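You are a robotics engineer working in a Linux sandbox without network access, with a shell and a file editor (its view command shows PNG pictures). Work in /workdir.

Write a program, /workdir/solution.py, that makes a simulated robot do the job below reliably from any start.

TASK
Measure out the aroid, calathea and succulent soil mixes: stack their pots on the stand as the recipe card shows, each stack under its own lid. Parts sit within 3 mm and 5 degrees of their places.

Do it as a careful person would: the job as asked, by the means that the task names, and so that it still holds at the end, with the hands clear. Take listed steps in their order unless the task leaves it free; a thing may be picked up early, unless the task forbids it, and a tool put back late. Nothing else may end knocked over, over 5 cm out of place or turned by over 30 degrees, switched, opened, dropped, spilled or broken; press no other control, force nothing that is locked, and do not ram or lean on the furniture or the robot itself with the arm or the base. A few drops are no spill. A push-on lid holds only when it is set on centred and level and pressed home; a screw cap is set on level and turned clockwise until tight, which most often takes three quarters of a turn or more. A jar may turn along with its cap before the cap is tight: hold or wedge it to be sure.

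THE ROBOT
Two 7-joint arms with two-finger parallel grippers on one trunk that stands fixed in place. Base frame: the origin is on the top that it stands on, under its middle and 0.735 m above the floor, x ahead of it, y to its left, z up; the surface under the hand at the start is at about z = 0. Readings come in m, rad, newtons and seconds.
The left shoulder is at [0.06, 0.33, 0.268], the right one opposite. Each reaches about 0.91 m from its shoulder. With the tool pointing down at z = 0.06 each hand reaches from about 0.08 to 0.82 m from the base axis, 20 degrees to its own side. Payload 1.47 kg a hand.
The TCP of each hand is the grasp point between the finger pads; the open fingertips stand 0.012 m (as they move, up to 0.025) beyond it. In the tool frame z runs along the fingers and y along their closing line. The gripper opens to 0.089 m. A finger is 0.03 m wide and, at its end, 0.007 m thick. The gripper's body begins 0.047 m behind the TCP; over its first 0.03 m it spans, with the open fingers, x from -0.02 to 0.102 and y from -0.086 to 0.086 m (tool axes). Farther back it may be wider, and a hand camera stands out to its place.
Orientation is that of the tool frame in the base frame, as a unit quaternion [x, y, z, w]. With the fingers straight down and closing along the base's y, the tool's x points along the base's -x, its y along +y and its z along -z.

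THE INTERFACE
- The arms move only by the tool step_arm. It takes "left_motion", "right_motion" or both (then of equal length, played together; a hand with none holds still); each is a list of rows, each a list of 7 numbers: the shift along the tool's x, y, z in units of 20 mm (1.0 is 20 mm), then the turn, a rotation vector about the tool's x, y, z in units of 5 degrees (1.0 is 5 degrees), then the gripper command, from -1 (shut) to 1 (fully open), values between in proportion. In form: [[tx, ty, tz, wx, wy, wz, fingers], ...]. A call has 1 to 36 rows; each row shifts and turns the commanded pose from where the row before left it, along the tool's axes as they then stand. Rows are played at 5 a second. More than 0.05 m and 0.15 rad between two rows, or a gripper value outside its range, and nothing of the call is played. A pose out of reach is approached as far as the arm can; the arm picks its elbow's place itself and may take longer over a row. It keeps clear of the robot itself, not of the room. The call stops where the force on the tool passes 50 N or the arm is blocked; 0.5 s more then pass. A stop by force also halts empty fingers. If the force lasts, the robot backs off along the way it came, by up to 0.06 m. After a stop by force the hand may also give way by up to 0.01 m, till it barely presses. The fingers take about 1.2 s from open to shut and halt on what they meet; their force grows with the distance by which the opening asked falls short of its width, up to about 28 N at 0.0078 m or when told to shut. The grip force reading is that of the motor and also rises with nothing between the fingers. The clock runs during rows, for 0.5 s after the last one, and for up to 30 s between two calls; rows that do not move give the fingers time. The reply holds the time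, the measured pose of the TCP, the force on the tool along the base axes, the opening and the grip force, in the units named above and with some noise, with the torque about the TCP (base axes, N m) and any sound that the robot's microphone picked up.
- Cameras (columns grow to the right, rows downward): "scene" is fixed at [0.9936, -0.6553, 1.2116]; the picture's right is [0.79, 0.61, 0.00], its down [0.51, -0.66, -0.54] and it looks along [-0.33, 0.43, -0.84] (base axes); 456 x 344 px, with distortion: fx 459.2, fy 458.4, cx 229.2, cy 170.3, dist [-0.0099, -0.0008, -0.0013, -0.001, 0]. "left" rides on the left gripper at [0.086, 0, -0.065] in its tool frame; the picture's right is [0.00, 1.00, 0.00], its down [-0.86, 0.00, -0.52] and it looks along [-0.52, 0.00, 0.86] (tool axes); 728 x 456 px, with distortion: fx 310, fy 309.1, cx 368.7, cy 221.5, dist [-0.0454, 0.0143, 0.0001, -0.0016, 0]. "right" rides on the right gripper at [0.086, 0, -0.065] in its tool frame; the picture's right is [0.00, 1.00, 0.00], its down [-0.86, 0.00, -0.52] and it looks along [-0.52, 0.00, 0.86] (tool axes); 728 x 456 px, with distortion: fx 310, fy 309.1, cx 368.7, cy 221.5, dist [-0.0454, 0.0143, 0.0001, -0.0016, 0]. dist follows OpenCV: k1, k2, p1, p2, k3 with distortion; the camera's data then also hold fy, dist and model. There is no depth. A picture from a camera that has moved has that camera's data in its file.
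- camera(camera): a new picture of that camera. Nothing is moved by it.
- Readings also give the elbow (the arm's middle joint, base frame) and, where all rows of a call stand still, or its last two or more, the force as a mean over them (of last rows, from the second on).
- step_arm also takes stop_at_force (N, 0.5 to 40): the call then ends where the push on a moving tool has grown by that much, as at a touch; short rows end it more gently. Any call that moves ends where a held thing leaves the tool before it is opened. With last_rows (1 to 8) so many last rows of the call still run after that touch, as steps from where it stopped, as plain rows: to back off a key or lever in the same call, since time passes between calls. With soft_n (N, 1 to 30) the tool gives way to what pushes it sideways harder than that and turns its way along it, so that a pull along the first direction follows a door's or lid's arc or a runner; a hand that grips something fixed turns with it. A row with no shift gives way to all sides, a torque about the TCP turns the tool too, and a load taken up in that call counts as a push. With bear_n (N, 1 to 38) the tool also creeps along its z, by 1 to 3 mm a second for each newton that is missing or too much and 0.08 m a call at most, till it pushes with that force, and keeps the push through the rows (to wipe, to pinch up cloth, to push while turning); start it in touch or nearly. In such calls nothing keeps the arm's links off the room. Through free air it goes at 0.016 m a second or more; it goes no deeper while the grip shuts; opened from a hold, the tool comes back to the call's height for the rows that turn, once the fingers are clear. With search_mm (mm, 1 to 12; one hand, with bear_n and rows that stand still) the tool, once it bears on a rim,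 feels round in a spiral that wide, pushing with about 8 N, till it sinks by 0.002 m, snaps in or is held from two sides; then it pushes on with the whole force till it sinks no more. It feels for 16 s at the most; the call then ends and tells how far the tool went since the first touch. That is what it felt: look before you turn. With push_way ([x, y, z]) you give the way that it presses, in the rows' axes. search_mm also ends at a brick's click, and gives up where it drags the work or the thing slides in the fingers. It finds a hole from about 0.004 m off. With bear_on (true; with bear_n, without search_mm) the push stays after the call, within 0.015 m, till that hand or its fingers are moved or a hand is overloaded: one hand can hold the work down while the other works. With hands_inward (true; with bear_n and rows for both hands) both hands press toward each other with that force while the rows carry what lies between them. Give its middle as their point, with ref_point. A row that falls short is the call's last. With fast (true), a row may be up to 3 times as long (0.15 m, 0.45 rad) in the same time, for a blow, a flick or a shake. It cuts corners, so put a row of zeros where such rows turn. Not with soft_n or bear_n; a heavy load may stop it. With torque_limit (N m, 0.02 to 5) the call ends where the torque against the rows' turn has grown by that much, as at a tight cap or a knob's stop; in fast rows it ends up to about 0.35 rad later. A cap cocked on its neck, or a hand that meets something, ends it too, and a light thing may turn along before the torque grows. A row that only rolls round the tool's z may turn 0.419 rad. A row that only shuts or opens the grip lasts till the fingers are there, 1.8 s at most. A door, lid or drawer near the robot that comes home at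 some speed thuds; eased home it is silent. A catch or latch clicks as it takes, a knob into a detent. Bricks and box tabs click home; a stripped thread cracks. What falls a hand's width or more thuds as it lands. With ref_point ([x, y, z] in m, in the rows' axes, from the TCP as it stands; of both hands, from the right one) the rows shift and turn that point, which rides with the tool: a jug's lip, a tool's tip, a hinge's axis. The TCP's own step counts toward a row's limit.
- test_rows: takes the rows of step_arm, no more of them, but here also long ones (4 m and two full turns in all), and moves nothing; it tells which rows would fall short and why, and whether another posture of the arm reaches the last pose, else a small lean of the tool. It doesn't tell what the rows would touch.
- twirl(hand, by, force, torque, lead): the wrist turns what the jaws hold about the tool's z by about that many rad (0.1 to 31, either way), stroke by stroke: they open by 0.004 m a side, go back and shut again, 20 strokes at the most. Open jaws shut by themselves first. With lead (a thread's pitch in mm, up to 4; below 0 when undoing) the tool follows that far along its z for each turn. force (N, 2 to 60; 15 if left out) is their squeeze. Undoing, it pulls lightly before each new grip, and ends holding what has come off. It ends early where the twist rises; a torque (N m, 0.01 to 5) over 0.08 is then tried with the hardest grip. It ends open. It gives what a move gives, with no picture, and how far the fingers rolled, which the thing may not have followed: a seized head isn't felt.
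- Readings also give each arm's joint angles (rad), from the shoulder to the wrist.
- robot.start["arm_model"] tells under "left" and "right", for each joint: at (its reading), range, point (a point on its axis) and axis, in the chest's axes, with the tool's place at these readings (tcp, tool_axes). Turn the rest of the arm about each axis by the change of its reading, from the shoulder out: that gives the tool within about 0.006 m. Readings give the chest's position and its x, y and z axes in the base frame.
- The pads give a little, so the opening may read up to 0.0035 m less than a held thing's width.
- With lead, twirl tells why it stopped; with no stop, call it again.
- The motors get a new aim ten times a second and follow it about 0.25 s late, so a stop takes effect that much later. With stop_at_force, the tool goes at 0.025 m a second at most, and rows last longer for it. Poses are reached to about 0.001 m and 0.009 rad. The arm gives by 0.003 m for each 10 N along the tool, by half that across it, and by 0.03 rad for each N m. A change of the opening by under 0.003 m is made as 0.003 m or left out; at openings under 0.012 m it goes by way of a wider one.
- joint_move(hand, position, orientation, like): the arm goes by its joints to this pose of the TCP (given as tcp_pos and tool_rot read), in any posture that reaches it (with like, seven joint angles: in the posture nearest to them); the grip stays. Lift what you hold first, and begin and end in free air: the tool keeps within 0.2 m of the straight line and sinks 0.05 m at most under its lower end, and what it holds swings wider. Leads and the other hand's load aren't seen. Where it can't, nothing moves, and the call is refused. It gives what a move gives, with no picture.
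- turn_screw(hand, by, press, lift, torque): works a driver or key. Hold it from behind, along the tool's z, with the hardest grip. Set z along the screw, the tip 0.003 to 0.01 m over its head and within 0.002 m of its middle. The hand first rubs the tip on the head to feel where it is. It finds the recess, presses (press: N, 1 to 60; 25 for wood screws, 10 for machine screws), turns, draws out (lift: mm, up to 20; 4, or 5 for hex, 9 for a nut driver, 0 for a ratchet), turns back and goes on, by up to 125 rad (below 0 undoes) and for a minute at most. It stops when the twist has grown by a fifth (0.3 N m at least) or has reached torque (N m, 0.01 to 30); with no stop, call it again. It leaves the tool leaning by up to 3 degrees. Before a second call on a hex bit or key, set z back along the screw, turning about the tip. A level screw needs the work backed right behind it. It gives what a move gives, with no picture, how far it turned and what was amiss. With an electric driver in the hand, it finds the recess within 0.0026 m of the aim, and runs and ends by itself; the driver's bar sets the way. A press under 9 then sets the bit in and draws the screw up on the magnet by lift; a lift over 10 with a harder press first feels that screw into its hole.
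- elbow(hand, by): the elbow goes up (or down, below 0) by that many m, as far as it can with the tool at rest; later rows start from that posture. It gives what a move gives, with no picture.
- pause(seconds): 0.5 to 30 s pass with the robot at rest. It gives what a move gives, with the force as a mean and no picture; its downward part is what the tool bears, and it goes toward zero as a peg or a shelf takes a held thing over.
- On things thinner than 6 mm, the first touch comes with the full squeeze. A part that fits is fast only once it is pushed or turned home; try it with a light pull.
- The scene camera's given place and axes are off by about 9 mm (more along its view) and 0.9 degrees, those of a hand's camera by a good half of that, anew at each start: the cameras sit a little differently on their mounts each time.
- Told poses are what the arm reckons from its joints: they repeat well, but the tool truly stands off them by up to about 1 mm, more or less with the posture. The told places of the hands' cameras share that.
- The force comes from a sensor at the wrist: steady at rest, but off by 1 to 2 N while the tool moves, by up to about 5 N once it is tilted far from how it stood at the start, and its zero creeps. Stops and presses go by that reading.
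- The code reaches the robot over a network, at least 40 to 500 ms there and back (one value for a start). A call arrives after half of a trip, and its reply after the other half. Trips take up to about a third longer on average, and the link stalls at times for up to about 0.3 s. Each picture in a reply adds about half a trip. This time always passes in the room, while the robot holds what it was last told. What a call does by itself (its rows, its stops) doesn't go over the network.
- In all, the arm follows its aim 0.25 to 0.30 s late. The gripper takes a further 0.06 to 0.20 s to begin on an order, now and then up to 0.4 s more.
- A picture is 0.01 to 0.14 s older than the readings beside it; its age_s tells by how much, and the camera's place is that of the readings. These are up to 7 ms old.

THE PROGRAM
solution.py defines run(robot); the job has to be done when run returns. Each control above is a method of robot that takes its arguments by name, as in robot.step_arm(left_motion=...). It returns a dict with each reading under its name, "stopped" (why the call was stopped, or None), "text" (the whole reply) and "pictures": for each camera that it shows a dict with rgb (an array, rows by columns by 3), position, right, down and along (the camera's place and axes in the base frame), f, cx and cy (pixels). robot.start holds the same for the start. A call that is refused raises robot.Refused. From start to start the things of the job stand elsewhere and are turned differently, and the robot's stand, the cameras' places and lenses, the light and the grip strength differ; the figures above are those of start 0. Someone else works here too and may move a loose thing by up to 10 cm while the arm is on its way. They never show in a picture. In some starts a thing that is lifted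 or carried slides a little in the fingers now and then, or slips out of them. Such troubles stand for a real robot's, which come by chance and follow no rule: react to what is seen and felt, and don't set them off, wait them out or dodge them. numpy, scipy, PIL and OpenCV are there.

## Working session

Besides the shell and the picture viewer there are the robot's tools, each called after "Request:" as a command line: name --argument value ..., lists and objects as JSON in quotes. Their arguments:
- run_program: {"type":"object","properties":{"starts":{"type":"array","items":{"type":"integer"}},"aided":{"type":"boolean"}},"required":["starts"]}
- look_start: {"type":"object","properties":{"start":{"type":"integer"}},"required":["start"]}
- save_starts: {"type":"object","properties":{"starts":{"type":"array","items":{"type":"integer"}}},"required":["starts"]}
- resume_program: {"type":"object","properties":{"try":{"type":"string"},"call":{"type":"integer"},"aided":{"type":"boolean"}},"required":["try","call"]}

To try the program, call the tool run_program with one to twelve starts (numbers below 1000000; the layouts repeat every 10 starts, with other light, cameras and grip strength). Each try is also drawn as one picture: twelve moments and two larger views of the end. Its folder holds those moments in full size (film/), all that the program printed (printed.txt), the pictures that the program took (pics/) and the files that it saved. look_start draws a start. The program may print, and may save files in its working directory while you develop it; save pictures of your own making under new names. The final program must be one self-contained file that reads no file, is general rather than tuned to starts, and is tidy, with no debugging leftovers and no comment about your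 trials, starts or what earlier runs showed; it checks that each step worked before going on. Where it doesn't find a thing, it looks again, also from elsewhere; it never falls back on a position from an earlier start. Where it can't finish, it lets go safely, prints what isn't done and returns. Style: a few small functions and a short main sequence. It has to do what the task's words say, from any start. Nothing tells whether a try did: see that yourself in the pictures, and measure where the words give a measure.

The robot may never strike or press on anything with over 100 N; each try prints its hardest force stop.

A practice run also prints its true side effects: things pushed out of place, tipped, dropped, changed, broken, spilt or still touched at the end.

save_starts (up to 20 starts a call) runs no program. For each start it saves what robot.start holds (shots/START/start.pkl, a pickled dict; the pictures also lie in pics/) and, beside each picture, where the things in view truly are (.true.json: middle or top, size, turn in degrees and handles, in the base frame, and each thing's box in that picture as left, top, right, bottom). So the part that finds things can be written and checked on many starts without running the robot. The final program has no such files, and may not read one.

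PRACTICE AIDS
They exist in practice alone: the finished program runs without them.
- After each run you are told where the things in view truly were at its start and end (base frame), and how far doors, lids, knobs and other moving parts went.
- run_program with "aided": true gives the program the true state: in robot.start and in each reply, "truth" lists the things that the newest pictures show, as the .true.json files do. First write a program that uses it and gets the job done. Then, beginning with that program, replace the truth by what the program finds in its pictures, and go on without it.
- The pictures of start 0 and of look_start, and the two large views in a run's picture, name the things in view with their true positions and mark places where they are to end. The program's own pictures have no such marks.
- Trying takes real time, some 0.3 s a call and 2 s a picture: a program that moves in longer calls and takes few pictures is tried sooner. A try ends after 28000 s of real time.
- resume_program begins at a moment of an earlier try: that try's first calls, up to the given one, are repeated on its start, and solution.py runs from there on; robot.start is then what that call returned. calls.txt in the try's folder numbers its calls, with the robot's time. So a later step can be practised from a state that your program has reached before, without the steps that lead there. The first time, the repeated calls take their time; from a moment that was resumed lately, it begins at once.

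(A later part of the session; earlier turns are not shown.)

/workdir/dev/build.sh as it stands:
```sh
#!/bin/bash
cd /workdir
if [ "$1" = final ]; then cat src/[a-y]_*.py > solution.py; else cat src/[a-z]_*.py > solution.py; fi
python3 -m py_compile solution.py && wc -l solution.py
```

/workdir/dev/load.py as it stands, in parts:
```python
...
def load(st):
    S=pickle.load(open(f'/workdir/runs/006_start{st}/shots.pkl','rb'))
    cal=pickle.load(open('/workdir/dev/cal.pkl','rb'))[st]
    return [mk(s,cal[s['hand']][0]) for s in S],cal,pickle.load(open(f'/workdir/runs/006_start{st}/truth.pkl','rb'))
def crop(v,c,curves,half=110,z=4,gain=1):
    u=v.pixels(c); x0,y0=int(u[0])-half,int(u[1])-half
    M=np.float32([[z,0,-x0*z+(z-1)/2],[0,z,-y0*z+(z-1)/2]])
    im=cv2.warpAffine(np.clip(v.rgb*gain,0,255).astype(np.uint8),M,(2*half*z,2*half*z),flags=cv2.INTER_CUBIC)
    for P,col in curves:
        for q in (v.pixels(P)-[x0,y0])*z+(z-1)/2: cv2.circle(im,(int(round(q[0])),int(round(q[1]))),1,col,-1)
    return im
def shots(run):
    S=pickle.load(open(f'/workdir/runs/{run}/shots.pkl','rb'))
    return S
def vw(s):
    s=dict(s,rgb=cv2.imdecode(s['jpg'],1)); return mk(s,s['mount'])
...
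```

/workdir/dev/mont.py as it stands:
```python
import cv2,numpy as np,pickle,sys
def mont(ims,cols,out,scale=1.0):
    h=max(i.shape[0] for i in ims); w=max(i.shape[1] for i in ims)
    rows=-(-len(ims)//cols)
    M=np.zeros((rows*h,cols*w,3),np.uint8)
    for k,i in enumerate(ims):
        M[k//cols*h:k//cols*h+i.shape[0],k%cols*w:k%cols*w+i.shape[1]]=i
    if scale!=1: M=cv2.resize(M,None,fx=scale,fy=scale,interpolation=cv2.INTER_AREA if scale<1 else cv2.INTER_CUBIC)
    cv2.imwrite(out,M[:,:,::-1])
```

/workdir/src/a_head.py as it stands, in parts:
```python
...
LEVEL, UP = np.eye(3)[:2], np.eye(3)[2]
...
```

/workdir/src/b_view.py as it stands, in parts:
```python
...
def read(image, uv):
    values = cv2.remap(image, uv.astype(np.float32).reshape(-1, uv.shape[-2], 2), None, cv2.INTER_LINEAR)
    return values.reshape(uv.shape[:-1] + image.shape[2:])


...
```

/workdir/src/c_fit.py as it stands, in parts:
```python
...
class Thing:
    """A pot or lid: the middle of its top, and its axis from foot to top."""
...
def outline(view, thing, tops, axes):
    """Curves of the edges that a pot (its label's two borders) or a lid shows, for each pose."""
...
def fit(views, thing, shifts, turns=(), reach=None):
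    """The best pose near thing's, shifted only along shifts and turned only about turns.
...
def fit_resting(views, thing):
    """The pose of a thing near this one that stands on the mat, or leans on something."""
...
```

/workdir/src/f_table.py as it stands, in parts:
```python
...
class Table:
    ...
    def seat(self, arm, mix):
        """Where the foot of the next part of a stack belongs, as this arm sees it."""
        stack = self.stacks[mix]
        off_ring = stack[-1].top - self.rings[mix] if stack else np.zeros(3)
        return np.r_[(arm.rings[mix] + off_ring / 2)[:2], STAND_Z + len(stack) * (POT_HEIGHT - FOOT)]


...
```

View /workdir/runs/020_start127/film.png

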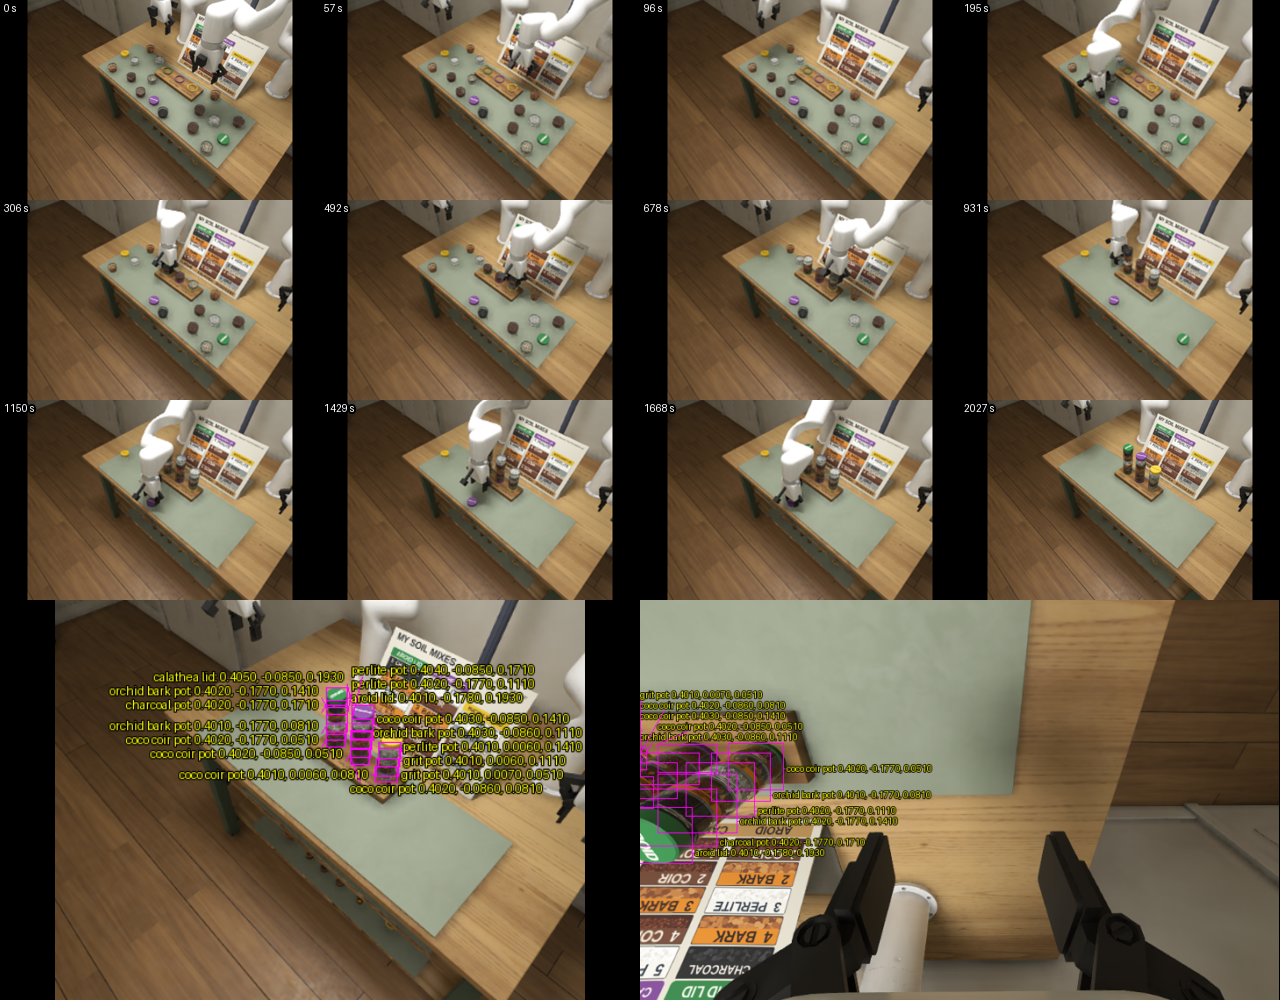

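```bash
cd /workdir && cp solution.py keep/solution_020.py && dev/build.sh
```

```text
1118 solution.py
```

View /workdir/v/a.png

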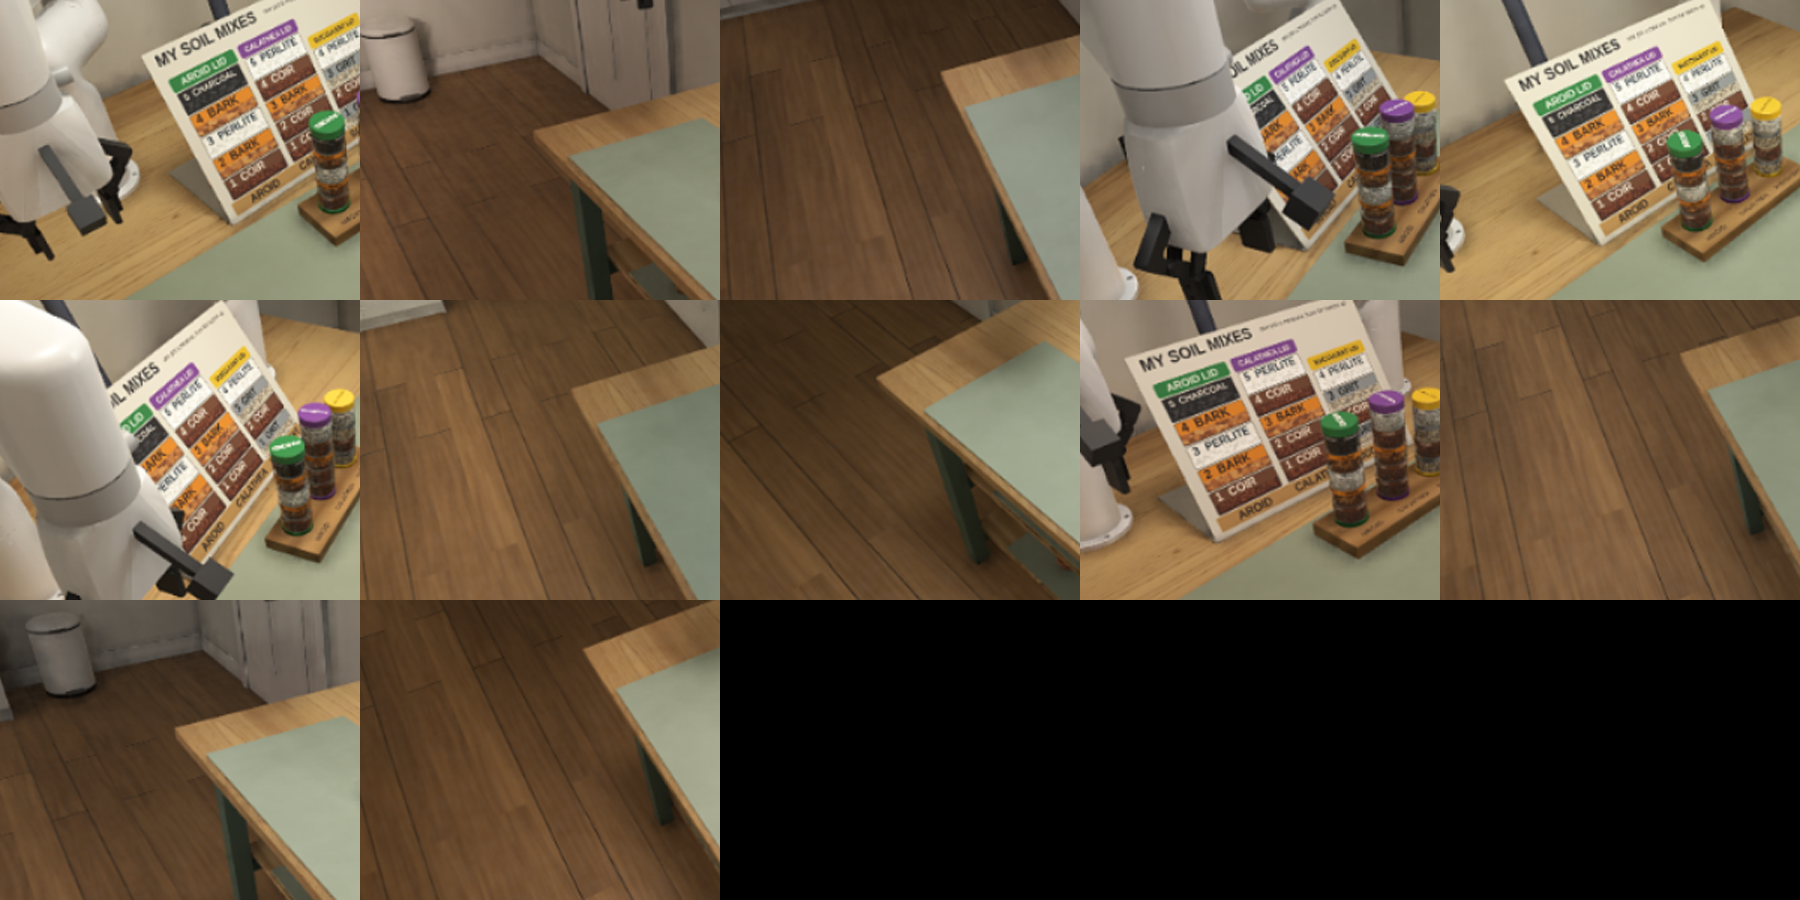

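Request:
run_program --starts '[127,120]' --aided true

```text
start 127: the program ran to its end; ended at 1467 s after 749 calls; force stops 0; side effects: none; picture: runs/021_start127/film.png
truly, at the start (base frame, m): coco coir pot middle [0.578, -0.29, 0.027], turned 90.0 degrees; orchid bark pot middle [0.355, 0.121, 0.027], turned -36.0 degrees; perlite pot middle [0.484, 0.21, 0.027], turned 164.0 degrees; orchid bark pot middle [0.606, -0.43, 0.027], turned -70.0 degrees; charcoal pot middle [0.624, 0.006, 0.027], turned 82.0 degrees; aroid lid middle [0.531, 0.296, 0.019], turned 177.0 degrees; coco coir pot middle [0.614, -0.17, 0.027], turned 97.0 degrees; coco coir pot middle [0.487, 0.124, 0.027], turned -81.0 degrees; orchid bark pot middle [0.33, -0.4, 0.027], turned 170.0 degrees; coco coir pot middle [0.411, 0.296, 0.027], turned 9.0 degrees; perlite pot middle [0.477, -0.381, 0.027], turned -9.0 degrees; calathea lid middle [0.598, -0.085, 0.019], turned -69.0 degrees; grit pot middle [0.622, 0.269, 0.027], turned 77.0 degrees; coco coir pot middle [0.588, 0.165, 0.027], turned 110.0 degrees; grit pot middle [0.507, -0.195, 0.027], turned -77.0 degrees; perlite pot middle [0.363, -0.282, 0.027], turned 117.0 degrees
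truly, at the end (base frame, m): coco coir pot middle [0.402, -0.177, 0.051], turned 90.0 degrees; orchid bark pot middle [0.402, -0.086, 0.111], turned -111.0 degrees; perlite pot middle [0.402, 0.006, 0.141], turned 163.0 degrees; orchid bark pot middle [0.402, -0.176, 0.081], turned -70.0 degrees; charcoal pot middle [0.401, -0.177, 0.171], turned 82.0 degrees; aroid lid middle [0.402, -0.177, 0.193], turned 177.0 degrees; coco coir pot middle [0.401, -0.085, 0.051], turned 128.0 degrees; coco coir pot middle [0.402, 0.006, 0.081], turned -142.0 degrees; orchid bark pot middle [0.402, -0.176, 0.141], turned 170.0 degrees; coco coir pot middle [0.403, -0.085, 0.141], turned 9.0 degrees; perlite pot middle [0.402, -0.176, 0.111], turned -9.0 degrees; calathea lid middle [0.403, -0.085, 0.193], turned -82.0 degrees; grit pot middle [0.402, 0.006, 0.111], turned 76.0 degrees; coco coir pot middle [0.401, -0.086, 0.081], turned 110.0 degrees; grit pot middle [0.402, 0.007, 0.051], turned -78.0 degrees; perlite pot middle [0.403, -0.085, 0.171], turned -153.0 degrees
Setback: the parts kept sitting badly in the fingers.
The three stacks stand under their lids.

start 120: the program ran to its end; ended at 1130 s after 603 calls; force stops 0; side effects: none; picture: runs/021_start120/film.png
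truly, at the start (base frame, m): coco coir pot middle [0.566, -0.177, 0.027], turned -103.0 degrees; orchid bark pot middle [0.529, 0.101, 0.027], turned -161.0 degrees; perlite pot middle [0.556, 0.446, 0.027], turned -2.0 degrees; orchid bark pot middle [0.561, -0.421, 0.027], turned 147.0 degrees; charcoal pot middle [0.624, 0.124, 0.027], turned -23.0 degrees; aroid lid middle [0.438, 0.31, 0.019], turned -87.0 degrees; coco coir pot middle [0.474, -0.215, 0.027], turned -104.0 degrees; coco coir pot middle [0.392, 0.424, 0.027], turned -96.0 degrees; orchid bark pot middle [0.343, -0.315, 0.027], turned -92.0 degrees; coco coir pot middle [0.474, 0.196, 0.027], turned 177.0 degrees; perlite pot middle [0.636, 0.042, 0.027], turned -20.0 degrees; calathea lid middle [0.566, 0.201, 0.019], turned 178.0 degrees; grit pot middle [0.358, 0.212, 0.027], turned -92.0 degrees; coco coir pot middle [0.32, 0.289, 0.025], turned 104.0 degrees; grit pot middle [0.538, -0.039, 0.027], turned 153.0 degrees; perlite pot middle [0.388, -0.19, 0.027], turned -59.0 degrees
truly, at the end (base frame, m): coco coir pot middle [0.401, -0.077, 0.051], turned -102.0 degrees; orchid bark pot middle [0.402, -0.077, 0.081], turned -161.0 degrees; perlite pot middle [0.402, 0.015, 0.171], turned -3.0 degrees; orchid bark pot middle [0.401, 0.015, 0.111], turned 147.0 degrees; charcoal pot middle [0.402, -0.077, 0.171], turned -24.0 degrees; aroid lid middle [0.402, -0.076, 0.193], turned -87.0 degrees; coco coir pot middle [0.402, 0.015, 0.051], turned -134.0 degrees; coco coir pot middle [0.402, 0.015, 0.081], turned -96.0 degrees; orchid bark pot middle [0.402, -0.077, 0.141], turned -93.0 degrees; coco coir pot middle [0.401, 0.107, 0.081], turned 134.0 degrees; perlite pot middle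 [0.401, -0.077, 0.111], turned 25.0 degrees; calathea lid middle [0.402, 0.015, 0.193], turned 178.0 degrees; grit pot middle [0.4, 0.107, 0.111], turned 177.0 degrees; coco coir pot middle [0.402, 0.015, 0.141], turned 100.0 degrees; grit pot middle [0.401, 0.107, 0.051], turned 146.0 degrees; perlite pot middle [0.4, 0.107, 0.141], turned 30.0 degrees
Setback: stopped in row 5 (right hand): the held thing left the tool; the commanded pose is now the measured one.
The three stacks stand under their lids.
```

```bash
cd /workdir && grep -n "pick right calathea" runs/021_start127/log.txt | head -30; n=$(grep -n "pick right calathea" runs/021_start127/log.txt | head -1 | cut -d: -f1); sed -n "$n,\$p" runs/021_start127/log.txt | head -75; grep find_stand runs/021_start127/log.txt; cat dev/ends.py; ls runs/020_start127/film
```

```text
264: 438   834 pick right calathea top[597.7 -85.3  29. ] tilt0 s0.52 pic 135
274: 454   866 pick right calathea top[610.  -84.6  29. ] tilt0 s0.40 pic 139
284: 470   899 pick right calathea top[610.  -84.6  29. ] tilt0 s0.40 pic 143
294: 486   933 pick right calathea top[610.  -84.6  29. ] tilt0 s0.44 pic 147
304: 502   966 pick right calathea top[610.  -84.6  29. ] tilt0 s0.40 pic 151
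314: 518   998 pick right calathea top[610.  -84.6  29. ] tilt0 s0.45 pic 155
324: 534  1031 pick right calathea top[610.  -84.6  29. ] tilt0 s0.38 pic 159
334: 550  1064 pick right calathea top[610.  -84.6  29. ] tilt0 s0.45 pic 163
344: 566  1096 pick right calathea top[610.  -84.6  29. ] tilt0 s0.38 pic 167
354: 583  1130 pick right calathea top[610.  -84.6  29. ] tilt0 s0.40 pic 171
367: 631  1230 pick right calathea top[611.8 -84.2  29. ] tilt0 s0.54 pic 189
377: 647  1268 pick right calathea top[610.  -84.6  29. ] tilt0 s0.40 pic 193
387: 663  1300 pick right calathea top[610.  -84.6  29. ] tilt0 s0.44 pic 197
397: 679  1334 pick right calathea top[610.  -84.6  29. ] tilt0 s0.38 pic 201
407: 695  1366 pick right calathea top[610.  -84.6  29. ] tilt0 s0.40 pic 205
 438   834 pick right calathea top[597.7 -85.3  29. ] tilt0 s0.52 pic 135
 440   838    refit -> calathea top[597.8 -84.2  19.2] tilt21 s0.56
 442   841    refit -> calathea top[598.4 -84.2  19.9] tilt24 s0.42
 445   847    pick -> yaw -180 op 52.9 j1 0.77 held foot[-5.5  0.  35.3] pitch23.5 s0.42
 446   847       truth-held [ 3.6  0.5 -8.3] tilt 0
 446   847    see_held -> foot[-2.1 -0.1 32.7] pitch23.5 s0.40
 447   847       truth-held [ 0.3  0.6 -5.7] tilt 0
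 447   847    see_held -> foot[-2.1 -0.1 32.7] pitch23.5 s0.40
 447   847 set_down right
 450   858    feel True tcp-goal [ 0.8  0.9 14.1] F [ 0.2 -1.1 -0.7] foot z 11.1
 454   866 pick right calathea top[610.  -84.6  29. ] tilt0 s0.40 pic 139
 456   870    refit -> calathea top[616.5 -86.1  20. ] tilt20 s0.57
 458   873    refit -> calathea top[617.1 -86.   20.8] tilt22 s0.44
 461   879    pick -> yaw -180 op 52.9 j1 0.75 held foot[-5.1  0.  35. ] pitch22.0 s0.44
 462   879       truth-held [ 2.7  0.3 -7.4] tilt 0
 462   879    see_held -> foot[-3.8 -0.3 32.3] pitch22.0 s0.40
 463   879       truth-held [ 1.4  0.6 -4.7] tilt 0
 463   879    see_held -> foot[-3.8 -0.2 32.3] pitch22.0 s0.40
 463   879 set_down right
 466   890    feel True tcp-goal [-0.6  0.5 14.2] F [ 0.6 -1.3 -0.6] foot z 11.2
 470   899 pick right calathea top[610.  -84.6  29. ] tilt0 s0.40 pic 143
 472   904    refit -> calathea top[615.2 -83.7  19.8] tilt20 s0.58
 474   906    refit -> calathea top[615.8 -83.7  21. ] tilt22 s0.44
 477   913    pick -> yaw -180 op 52.9 j1 0.75 held foot[-5.5  0.  34.4] pitch21.6 s0.44
 478   913       truth-held [ 2.9 -0.  -7.3] tilt 0
 478   913    see_held -> foot[-4.4  0.  32.7] pitch21.6 s0.40
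 479   913       truth-held [ 2.9 -0.  -7.3] tilt 0
 479   913    see_held -> foot[-4.2  0.  32.3] pitch21.6 s0.40
 479   913 set_down right
 482   924    feel True tcp-goal [-0.8  0.2 11.5] F [ 0.3 -1.1 -0.5] foot z 8.5
 486   933 pick right calathea top[610.  -84.6  29. ] tilt0 s0.44 pic 147
 488   937    refit -> calathea top[615.6 -85.9  19.6] tilt21 s0.58
 490   940    refit -> calathea top[616.1 -85.9  20.6] tilt22 s0.43
 493   946    pick -> yaw -180 op 52.9 j1 0.74 held foot[-5.3  0.  34.8] pitch21.8 s0.43
 494   946       truth-held [ 3.7  0.8 -7.6] tilt 0
 494   946    see_held -> foot[-3.6  0.  32.3] pitch21.8 s0.40
 495   946       truth-held [ 1.9  0.8 -5.1] tilt 0
 495   946    see_held -> foot[-3.6  0.1 32.3] pitch21.8 s0.40
 495   946 set_down right
 498   958    feel True tcp-goal [ 0.1  0.5 14. ] F [ 0.3 -1.4 -1. ] foot z 11.0
 502   966 pick right calathea top[610.  -84.6  29. ] tilt0 s0.40 pic 151
 504   970    refit -> calathea top[617.5 -82.8  20.1] tilt21 s0.59
 506   972    refit -> calathea top[617.7 -82.8  20.6] tilt21 s0.45
 509   978    pick -> yaw -180 op 52.9 j1 0.75 held foot[-5.   0.  35.3] pitch21.6 s0.45
 510   978       truth-held [ 2.  -0.2 -7.7] tilt 0
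 510   978    see_held -> foot[-4.3 -0.1 32.9] pitch21.6 s0.40
 511   978       truth-held [ 2.  -0.2 -7.7] tilt 0
 511   978    see_held -> foot[-4.5 -0.2 33.3] pitch21.6 s0.40
 511   978 set_down right
 514   989    feel True tcp-goal [ 0.1 -0.  10.8] F [ 0.1 -1.6 -1.2] foot z 7.8
 518   998 pick right calathea top[610.  -84.6  29. ] tilt0 s0.45 pic 155
 520  1002    refit -> calathea top[614.6 -84.8  19.8] tilt21 s0.59
 522  1004    refit -> calathea top[614.9 -84.8  20.7] tilt22 s0.44
 525  1010    pick -> yaw -180 op 52.9 j1 0.75 held foot[-5.9  0.  35.1] pitch21.8 s0.44
 526  1010       truth-held [ 2.8  0.4 -7.6] tilt 0
 526  1010    see_held -> foot[-4.1  0.2 32.7] pitch21.8 s0.38
 527  1010       truth-held [ 1.   0.2 -5.2] tilt 0
 527  1010    see_held -> foot[-4.9  0.3 34.1] pitch21.8 s0.38
 527  1010 set_down right
 530  1021    feel True tcp-goal [ 0.8 -0.3 13.9] F [ 0.4 -1.3 -0.7] foot z 10.9
 534  1031 pick right calathea top[610.  -84.6  29. ] tilt0 s0.38 pic 159
 536  1036    refit -> calathea top[616.  -84.9  19.8] tilt21 s0.59
 538  1038    refit -> calathea top[616.3 -84.9  21. ] tilt22 s0.45
 541  1044    pick -> yaw -180 op 52.9 j1 0.74 held foot[-5.6  0.  34.9] pitch21.4 s0.45
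 542  1044       truth-held [ 2.4  0.6 -7.3] tilt 0
 542  1044    see_held -> foot[-4.6 -0.  33.2] pitch21.4 s0.38
 543  1044       truth-held [ 2.4  0.6 -7.3] tilt 0
 543  1044    see_held -> foot[-4.2 -0.2 32.5] pitch21.4 s0.38
 543  1044 set_down right
 546  1056    feel True tcp-goal [ 0.3  0.7 11.4] F [ 0.2 -0.8 -0.8] foot z 8.4
 550  1064 pick right calathea top[610.  -84.6  29. ] tilt0 s0.45 pic 163
 552  1068    refit -> calathea top[610.8 -82.8  19.1] tilt22 s0.59
 554  1071    refit -> calathea top[611.2 -82.8  19.9] tilt24 s0.43
 557  1077    pick -> yaw -180 op 52.9 j1 0.76 held foot[-6.1  0.  35.4] pitch23.6 s0.43
 558  1077       truth-held [ 3.8 -0.  -8.2] tilt 0
  32    65    find_stand -> ('left', array([-0.2, -2.6,  3.5,  0.1, -8.2,  2. ]), array([ 401.2, -177.8,   36. ,  401.1,  -85.7,   36. ,  401.4,    6.5,   37.4]))
  68   137    find_stand -> ('right', array([-1.8,  1.3, -6.3,  0.5,  3.6,  4.9]), array([ 401.7, -176.6,   36. ,  401.6,  -84.6,   36. ,  401.7,    7.5,   37.1]))
import sys,glob,cv2; sys.path.insert(0,'/workdir/dev')
from mont import mont
ims=[cv2.imread(sorted(glob.glob(d+'/film/*.png'))[-1])[:,:,::-1] for d in sorted(glob.glob(f'/workdir/runs/{sys.argv[1]}_start*'))]
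print(ims[0].shape)
mont([cv2.resize(i[60:260,60:300],None,fx=1.5,fy=1.5,interpolation=cv2.INTER_CUBIC) for i in ims],5,'/workdir/v/a.png',1)
00_0s.png
01_57s.png
02_96s.png
03_195s.png
04_306s.png
05_492s.png
06_678s.png
07_931s.png
08_1150s.png
09_1429s.png
10_1668s.png
11_2027s.png
```

```bash
cd /workdir && cat dev/load.py dev/mont.py; cat dev/v1.py | head -60; ls runs
```

```text
import sys,pickle,glob,os,time
sys.path.insert(0,'/workdir/dev')
from mont import mont
exec(''.join(open(f).read() for f in sorted(glob.glob('/workdir/src/[a-y]_*.py'))))
np.set_printoptions(precision=2,suppress=True,linewidth=170)
STARTS=[20,22,24,25,26,29,31,33]
def mk(s,m=np.zeros(6)):
    v=View(s,s['tcp'],s['rot'],s['opening'],m); v.s=s; return v
def load(st):
    S=pickle.load(open(f'/workdir/runs/006_start{st}/shots.pkl','rb'))
    cal=pickle.load(open('/workdir/dev/cal.pkl','rb'))[st]
    return [mk(s,cal[s['hand']][0]) for s in S],cal,pickle.load(open(f'/workdir/runs/006_start{st}/truth.pkl','rb'))
def crop(v,c,curves,half=110,z=4,gain=1):
    u=v.pixels(c); x0,y0=int(u[0])-half,int(u[1])-half
    M=np.float32([[z,0,-x0*z+(z-1)/2],[0,z,-y0*z+(z-1)/2]])
    im=cv2.warpAffine(np.clip(v.rgb*gain,0,255).astype(np.uint8),M,(2*half*z,2*half*z),flags=cv2.INTER_CUBIC)
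    for P,col in curves:
        for q in (v.pixels(P)-[x0,y0])*z+(z-1)/2: cv2.circle(im,(int(round(q[0])),int(round(q[1]))),1,col,-1)
    return im
def shots(run):
    S=pickle.load(open(f'/workdir/runs/{run}/shots.pkl','rb'))
    return S
def vw(s):
    s=dict(s,rgb=cv2.imdecode(s['jpg'],1)); return mk(s,s['mount'])
def surveys(S):
    """groups of overview views, with final mounts"""
    mounts={s['hand']:s['mount'] for s in S}
    idx=[i for i,s in enumerate(S) if 'overview' in s['tag']]
    return [[vw(dict(S[i],mount=mounts[S[i]['hand']],i=i)) for i in idx[k:k+14]] for k in range(0,len(idx)-13,14)]
def truth_of(views):
    T={}
    for v in views:
        for t in v.s['truth'] or []: T[tuple(t['centre'])]=t
    return list(T.values())
def table_of(run):
    import re
    log=open(f'/workdir/runs/{run}/log.txt').read(); tb=Table()
    tb.rings=np.array([float(x) for x in re.search(r"find_stand -> \('right', array\(.*?\), array\(\[(.*?)\]",log).group(1).split(',')]).reshape(3,3)/1000
    tb.card=np.array([float(x) for x in re.search(r"find_recipe -> .*array\(\[(.*?)\]",log).group(1).split(',')])/1000
    tb.recipe=[['coir','bark','perlite','bark','charcoal'],['coir','coir','bark','coir','perlite'],['grit','coir','grit','perlite']]
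    return tb
import cv2,numpy as np,pickle,sys
def mont(ims,cols,out,scale=1.0):
    h=max(i.shape[0] for i in ims); w=max(i.shape[1] for i in ims)
    rows=-(-len(ims)//cols)
    M=np.zeros((rows*h,cols*w,3),np.uint8)
    for k,i in enumerate(ims):
        M[k//cols*h:k//cols*h+i.shape[0],k%cols*w:k%cols*w+i.shape[1]]=i
    if scale!=1: M=cv2.resize(M,None,fx=scale,fy=scale,interpolation=cv2.INTER_AREA if scale<1 else cv2.INTER_CUBIC)
    cv2.imwrite(out,M[:,:,::-1])
exec(open('dev/load.py').read())
V,cal,T=load(31)
ims=[]
for i,v in enumerate(V):
    if 10<=i<=41:
        g=patch([.33,.15,0.0],.11,.2,.0015); im=v.sample(v.rgb,g).astype(np.uint8).copy()
        e=Rotation.from_matrix(v.tool).as_euler('ZYX',degrees=True)
        if v.s['tag'] in('closeA',): print(i,v.s['tag'],v.tcp,e,v.s['j'])
        cv2.putText(im,'%d %s'%(i,v.s['tag']),(5,140),0,.5,(255,0,0),1); im[int((.28-.22)/.0015),::3]=(0,0,255); ims.append(im)
mont(ims,6,'v/a.png')
010_start40
010_start41
010_start42
010_start43
010_start44
010_start45
011_start56
011_start57
011_start58
011_start59
012_start60
012_start61
012_start62
012_start63
012_start64
012_start65
012_start66
012_start67
012_start68
012_start69
013_start70
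013_start71
013_start72
013_start73
013_start74
013_start75
013_start76
013_start77
013_start78
013_start79
013_start86
013_start87
018_start91
018_start93
018_start96
018_start98
019_start100
019_start101
019_start102
019_start103
019_start104
019_start105
019_start106
019_start107
019_start108
019_start109
019_start114
019_start116
020_start120
020_start121
020_start122
020_start123
020_start124
020_start125
020_start126
020_start127
020_start128
020_start129
020_start134
020_start137
021_start120
021_start127
```

```bash
cd /workdir && cat > dev/l1.py <<'E'
exec(open('/workdir/dev/load.py').read())
S=shots('021_start127')
ims=[]
for i in (135,136,137):
    v=vw(S[i]); t=[t for t in v.s['truth'] if 'calathea' in str(t)][0]
    print(i,v.s['tag'],t)
    c=np.array(t['centre'],float); th=Thing(True,np.r_[c[:2],0.029],UP)
    up=fit([v],th,LEVEL,reach=(5,5)); ln=fit_resting([v],th)
    print(up,ln)
    for T,col in ((None,0),(up,(0,255,0)),(ln,(255,0,0))):
        cur=[] if T is None else [(cu[0],col) for cu in outline(v,T,T.top[None],T.axis[None])]
        ims.append(crop(v,c,cur,half=90,z=3,gain=1.3))
mont(ims,3,'v/a.png')
E
python3 dev/l1.py
```

```text
135 ['look_from', 'look_over', 'approach', 'pick', 'add_part'] {'name': 'calathea lid', 'centre': [0.598, -0.085, 0.019], 'size': [0.053, 0.053, 0.02], 'yaw': -69.0, 'tilt': 0, 'foot_top_z': [0.009, 0.029]}
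Thing(lid=True, top=array([ 0.6 , -0.08,  0.03]), axis=array([0., 0., 1.]), score=np.float64(0.4282835137089439), name='part') Thing(lid=True, top=array([ 0.6 , -0.08,  0.02]), axis=array([0.37, 0.06, 0.93]), score=np.float64(0.5597183055114578), name='part')
136 ['look_from', 'approach', 'pick', 'add_part', 'build'] {'name': 'calathea lid', 'centre': [0.598, -0.085, 0.019], 'size': [0.053, 0.053, 0.02], 'yaw': -69.0, 'tilt': 0, 'foot_top_z': [0.009, 0.029]}
Thing(lid=True, top=array([ 0.6 , -0.08,  0.03]), axis=array([0., 0., 1.]), score=np.float64(0.4206341848911747), name='part') Thing(lid=True, top=array([ 0.6 , -0.08,  0.03]), axis=array([0., 0., 1.]), score=np.float64(0.42100067596955637), name='part')
137 ['see_held', 'check_grip', 'add_part', 'build', 'works'] {'name': 'calathea lid', 'centre': [0.598, -0.085, 0.019], 'size': [0.053, 0.053, 0.02], 'yaw': -69.0, 'tilt': 0, 'foot_top_z': [0.009, 0.029]}
Thing(lid=True, top=array([ 0.6 , -0.08,  0.03]), axis=array([0., 0., 1.]), score=np.float64(0.48481244020380404), name='part') Thing(lid=True, top=array([ 0.6 , -0.08,  0.03]), axis=array([0., 0., 1.]), score=np.float64(0.48545299229155675), name='part')
```

View /workdir/v/a.png

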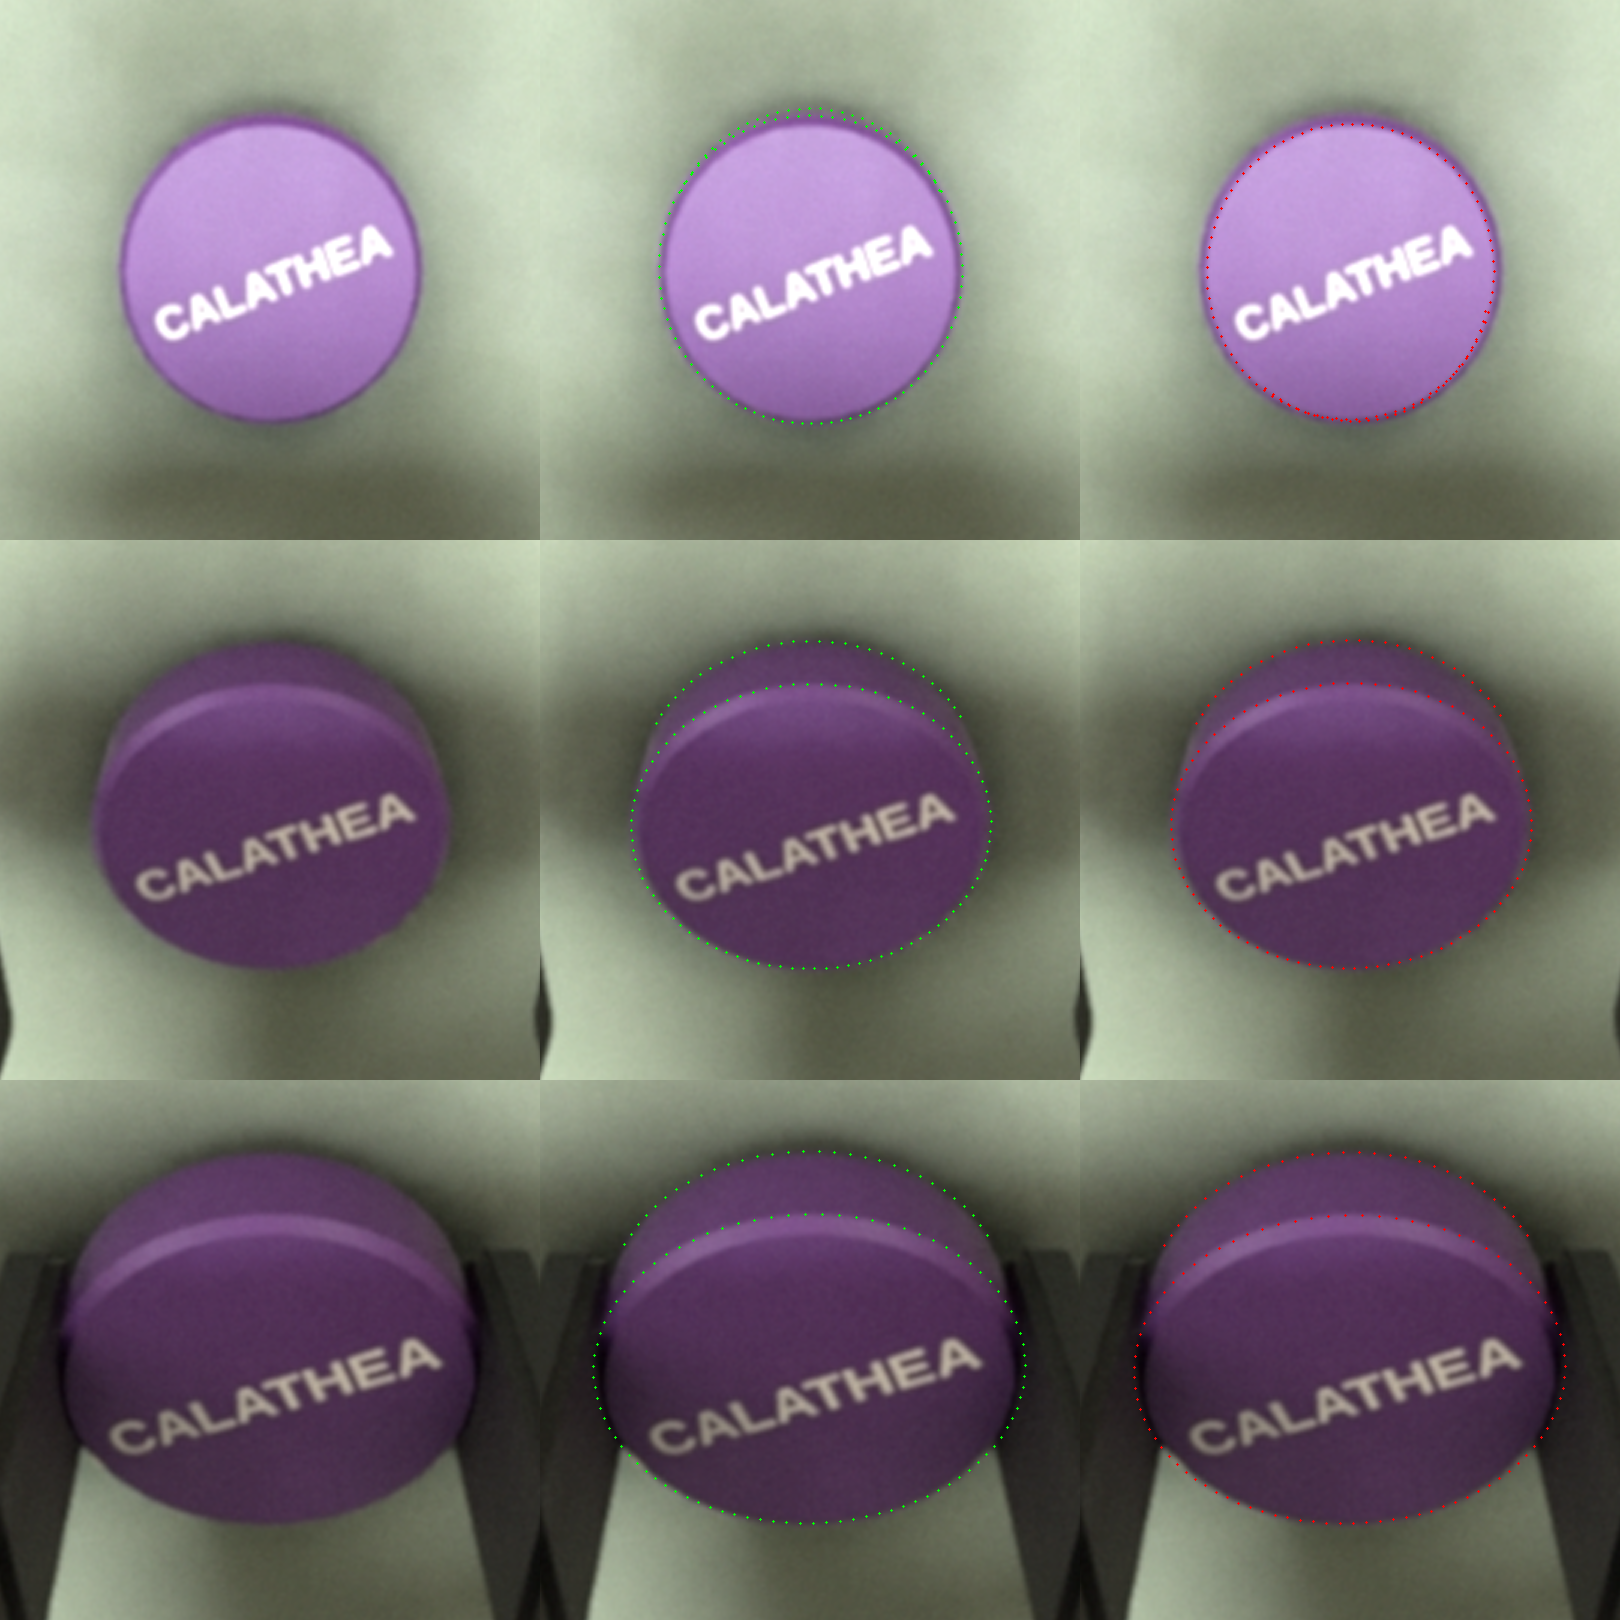

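```bash
cd /workdir && cat > dev/l2.py <<'E'
import re,glob,numpy as np
np.set_printoptions(precision=2,suppress=True,linewidth=170)
rows=[]
for f in sorted(glob.glob('/workdir/runs/0[12][0-9]_start*/log.txt')):
    L=open(f).read().splitlines(); rings={}; run=f.split('/')[-2]
    for i,l in enumerate(L):
        m=re.search(r"find_stand -> \('(\w+)', array\(.*?\), array\(\[(.*?)\]",l)
        if m: rings[m[1]]=np.array([float(x) for x in m[2].split(',')]).reshape(3,3)
        m=re.search(r" pick (\w+) (\w+)",l)
        if m and m[1] in('left','right'): hand,name=m[1],m[2]
        m=re.search(r"pick -> yaw (-?\d+)",l)
        if m: yaw=int(m[1])
        m=re.search(r"\d insert \[(.*?)\]",l)
        if m: seat=np.array(m[1].split(),float); feels=0
        if 'feel True' in l and 'foot z' in l: feels=globals().get('feels',0)+1
        m=re.search(r"check_stack -> n=(\d) (\w+) top\[(.*?)\].* off \[(.*?)\]",l)
        if m and m[2]==name:
            off=np.array(m[4].split(),float); mix=np.argmin(abs(rings[hand][:,1]-seat[1]))
            aim=(seat-rings[hand][mix])[:2]
            rows.append((run,hand,name,int(m[1]),mix,yaw,feels,aim,off))
import collections
print(len(rows),'feels',collections.Counter(r[6] for r in rows))
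for r in rows:
    if r[6]>1: print(r)
for hand in('left','right'):
  for lid in(0,1):
    for n in range(1,7):
        e=np.array([r[8]-r[7] for r in rows if r[1]==hand and r[3]==n and (r[2] in('aroid','calathea','succulent'))==lid])
        if len(e)>3: print(hand,'lid' if lid else 'pot',n,len(e),'err mean',e.mean(0),'sd',e.std(0),'max',abs(e).max(0))
# per run mean
res=[];bs=[]
for run in sorted({r[0] for r in rows}):
    for hand in('left','right'):
        e=np.array([r[8]-r[7] for r in rows if r[1]==hand and r[0]==run])
        if len(e)>3: res+=list(e-e.mean(0)); bs.append(e.mean(0))
print('within sd',np.std(res,0),'bias mean',np.mean(bs,0),'sd',np.std(bs,0),'max',np.abs(bs).max(0))
for r in rows:
    if np.linalg.norm(r[8])>2: print(r)
E
python3 dev/l2.py; grep -c truth-held runs/*/log.txt | grep -v ':0'
```

```text
runs/010_start40/log.txt:50
runs/010_start41/log.txt:46
runs/010_start42/log.txt:37
runs/010_start43/log.txt:37
runs/010_start44/log.txt:45
runs/010_start45/log.txt:38
runs/011_start56/log.txt:4
runs/011_start57/log.txt:6
runs/011_start58/log.txt:6
runs/011_start59/log.txt:5
runs/018_start91/log.txt:67
runs/018_start93/log.txt:63
runs/018_start96/log.txt:40
runs/018_start98/log.txt:74
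runs/021_start120/log.txt:58
runs/021_start127/log.txt:79Traceback (most recent call last):
  File "/workdir/dev/l2.py", line 18, in <module>
    off=np.array(m[4].split(),float); mix=np.argmin(abs(rings[hand][:,1]-seat[1]))
                                                                         ^^^^
NameError: name 'seat' is not defined. Did you mean: 'set'?
```

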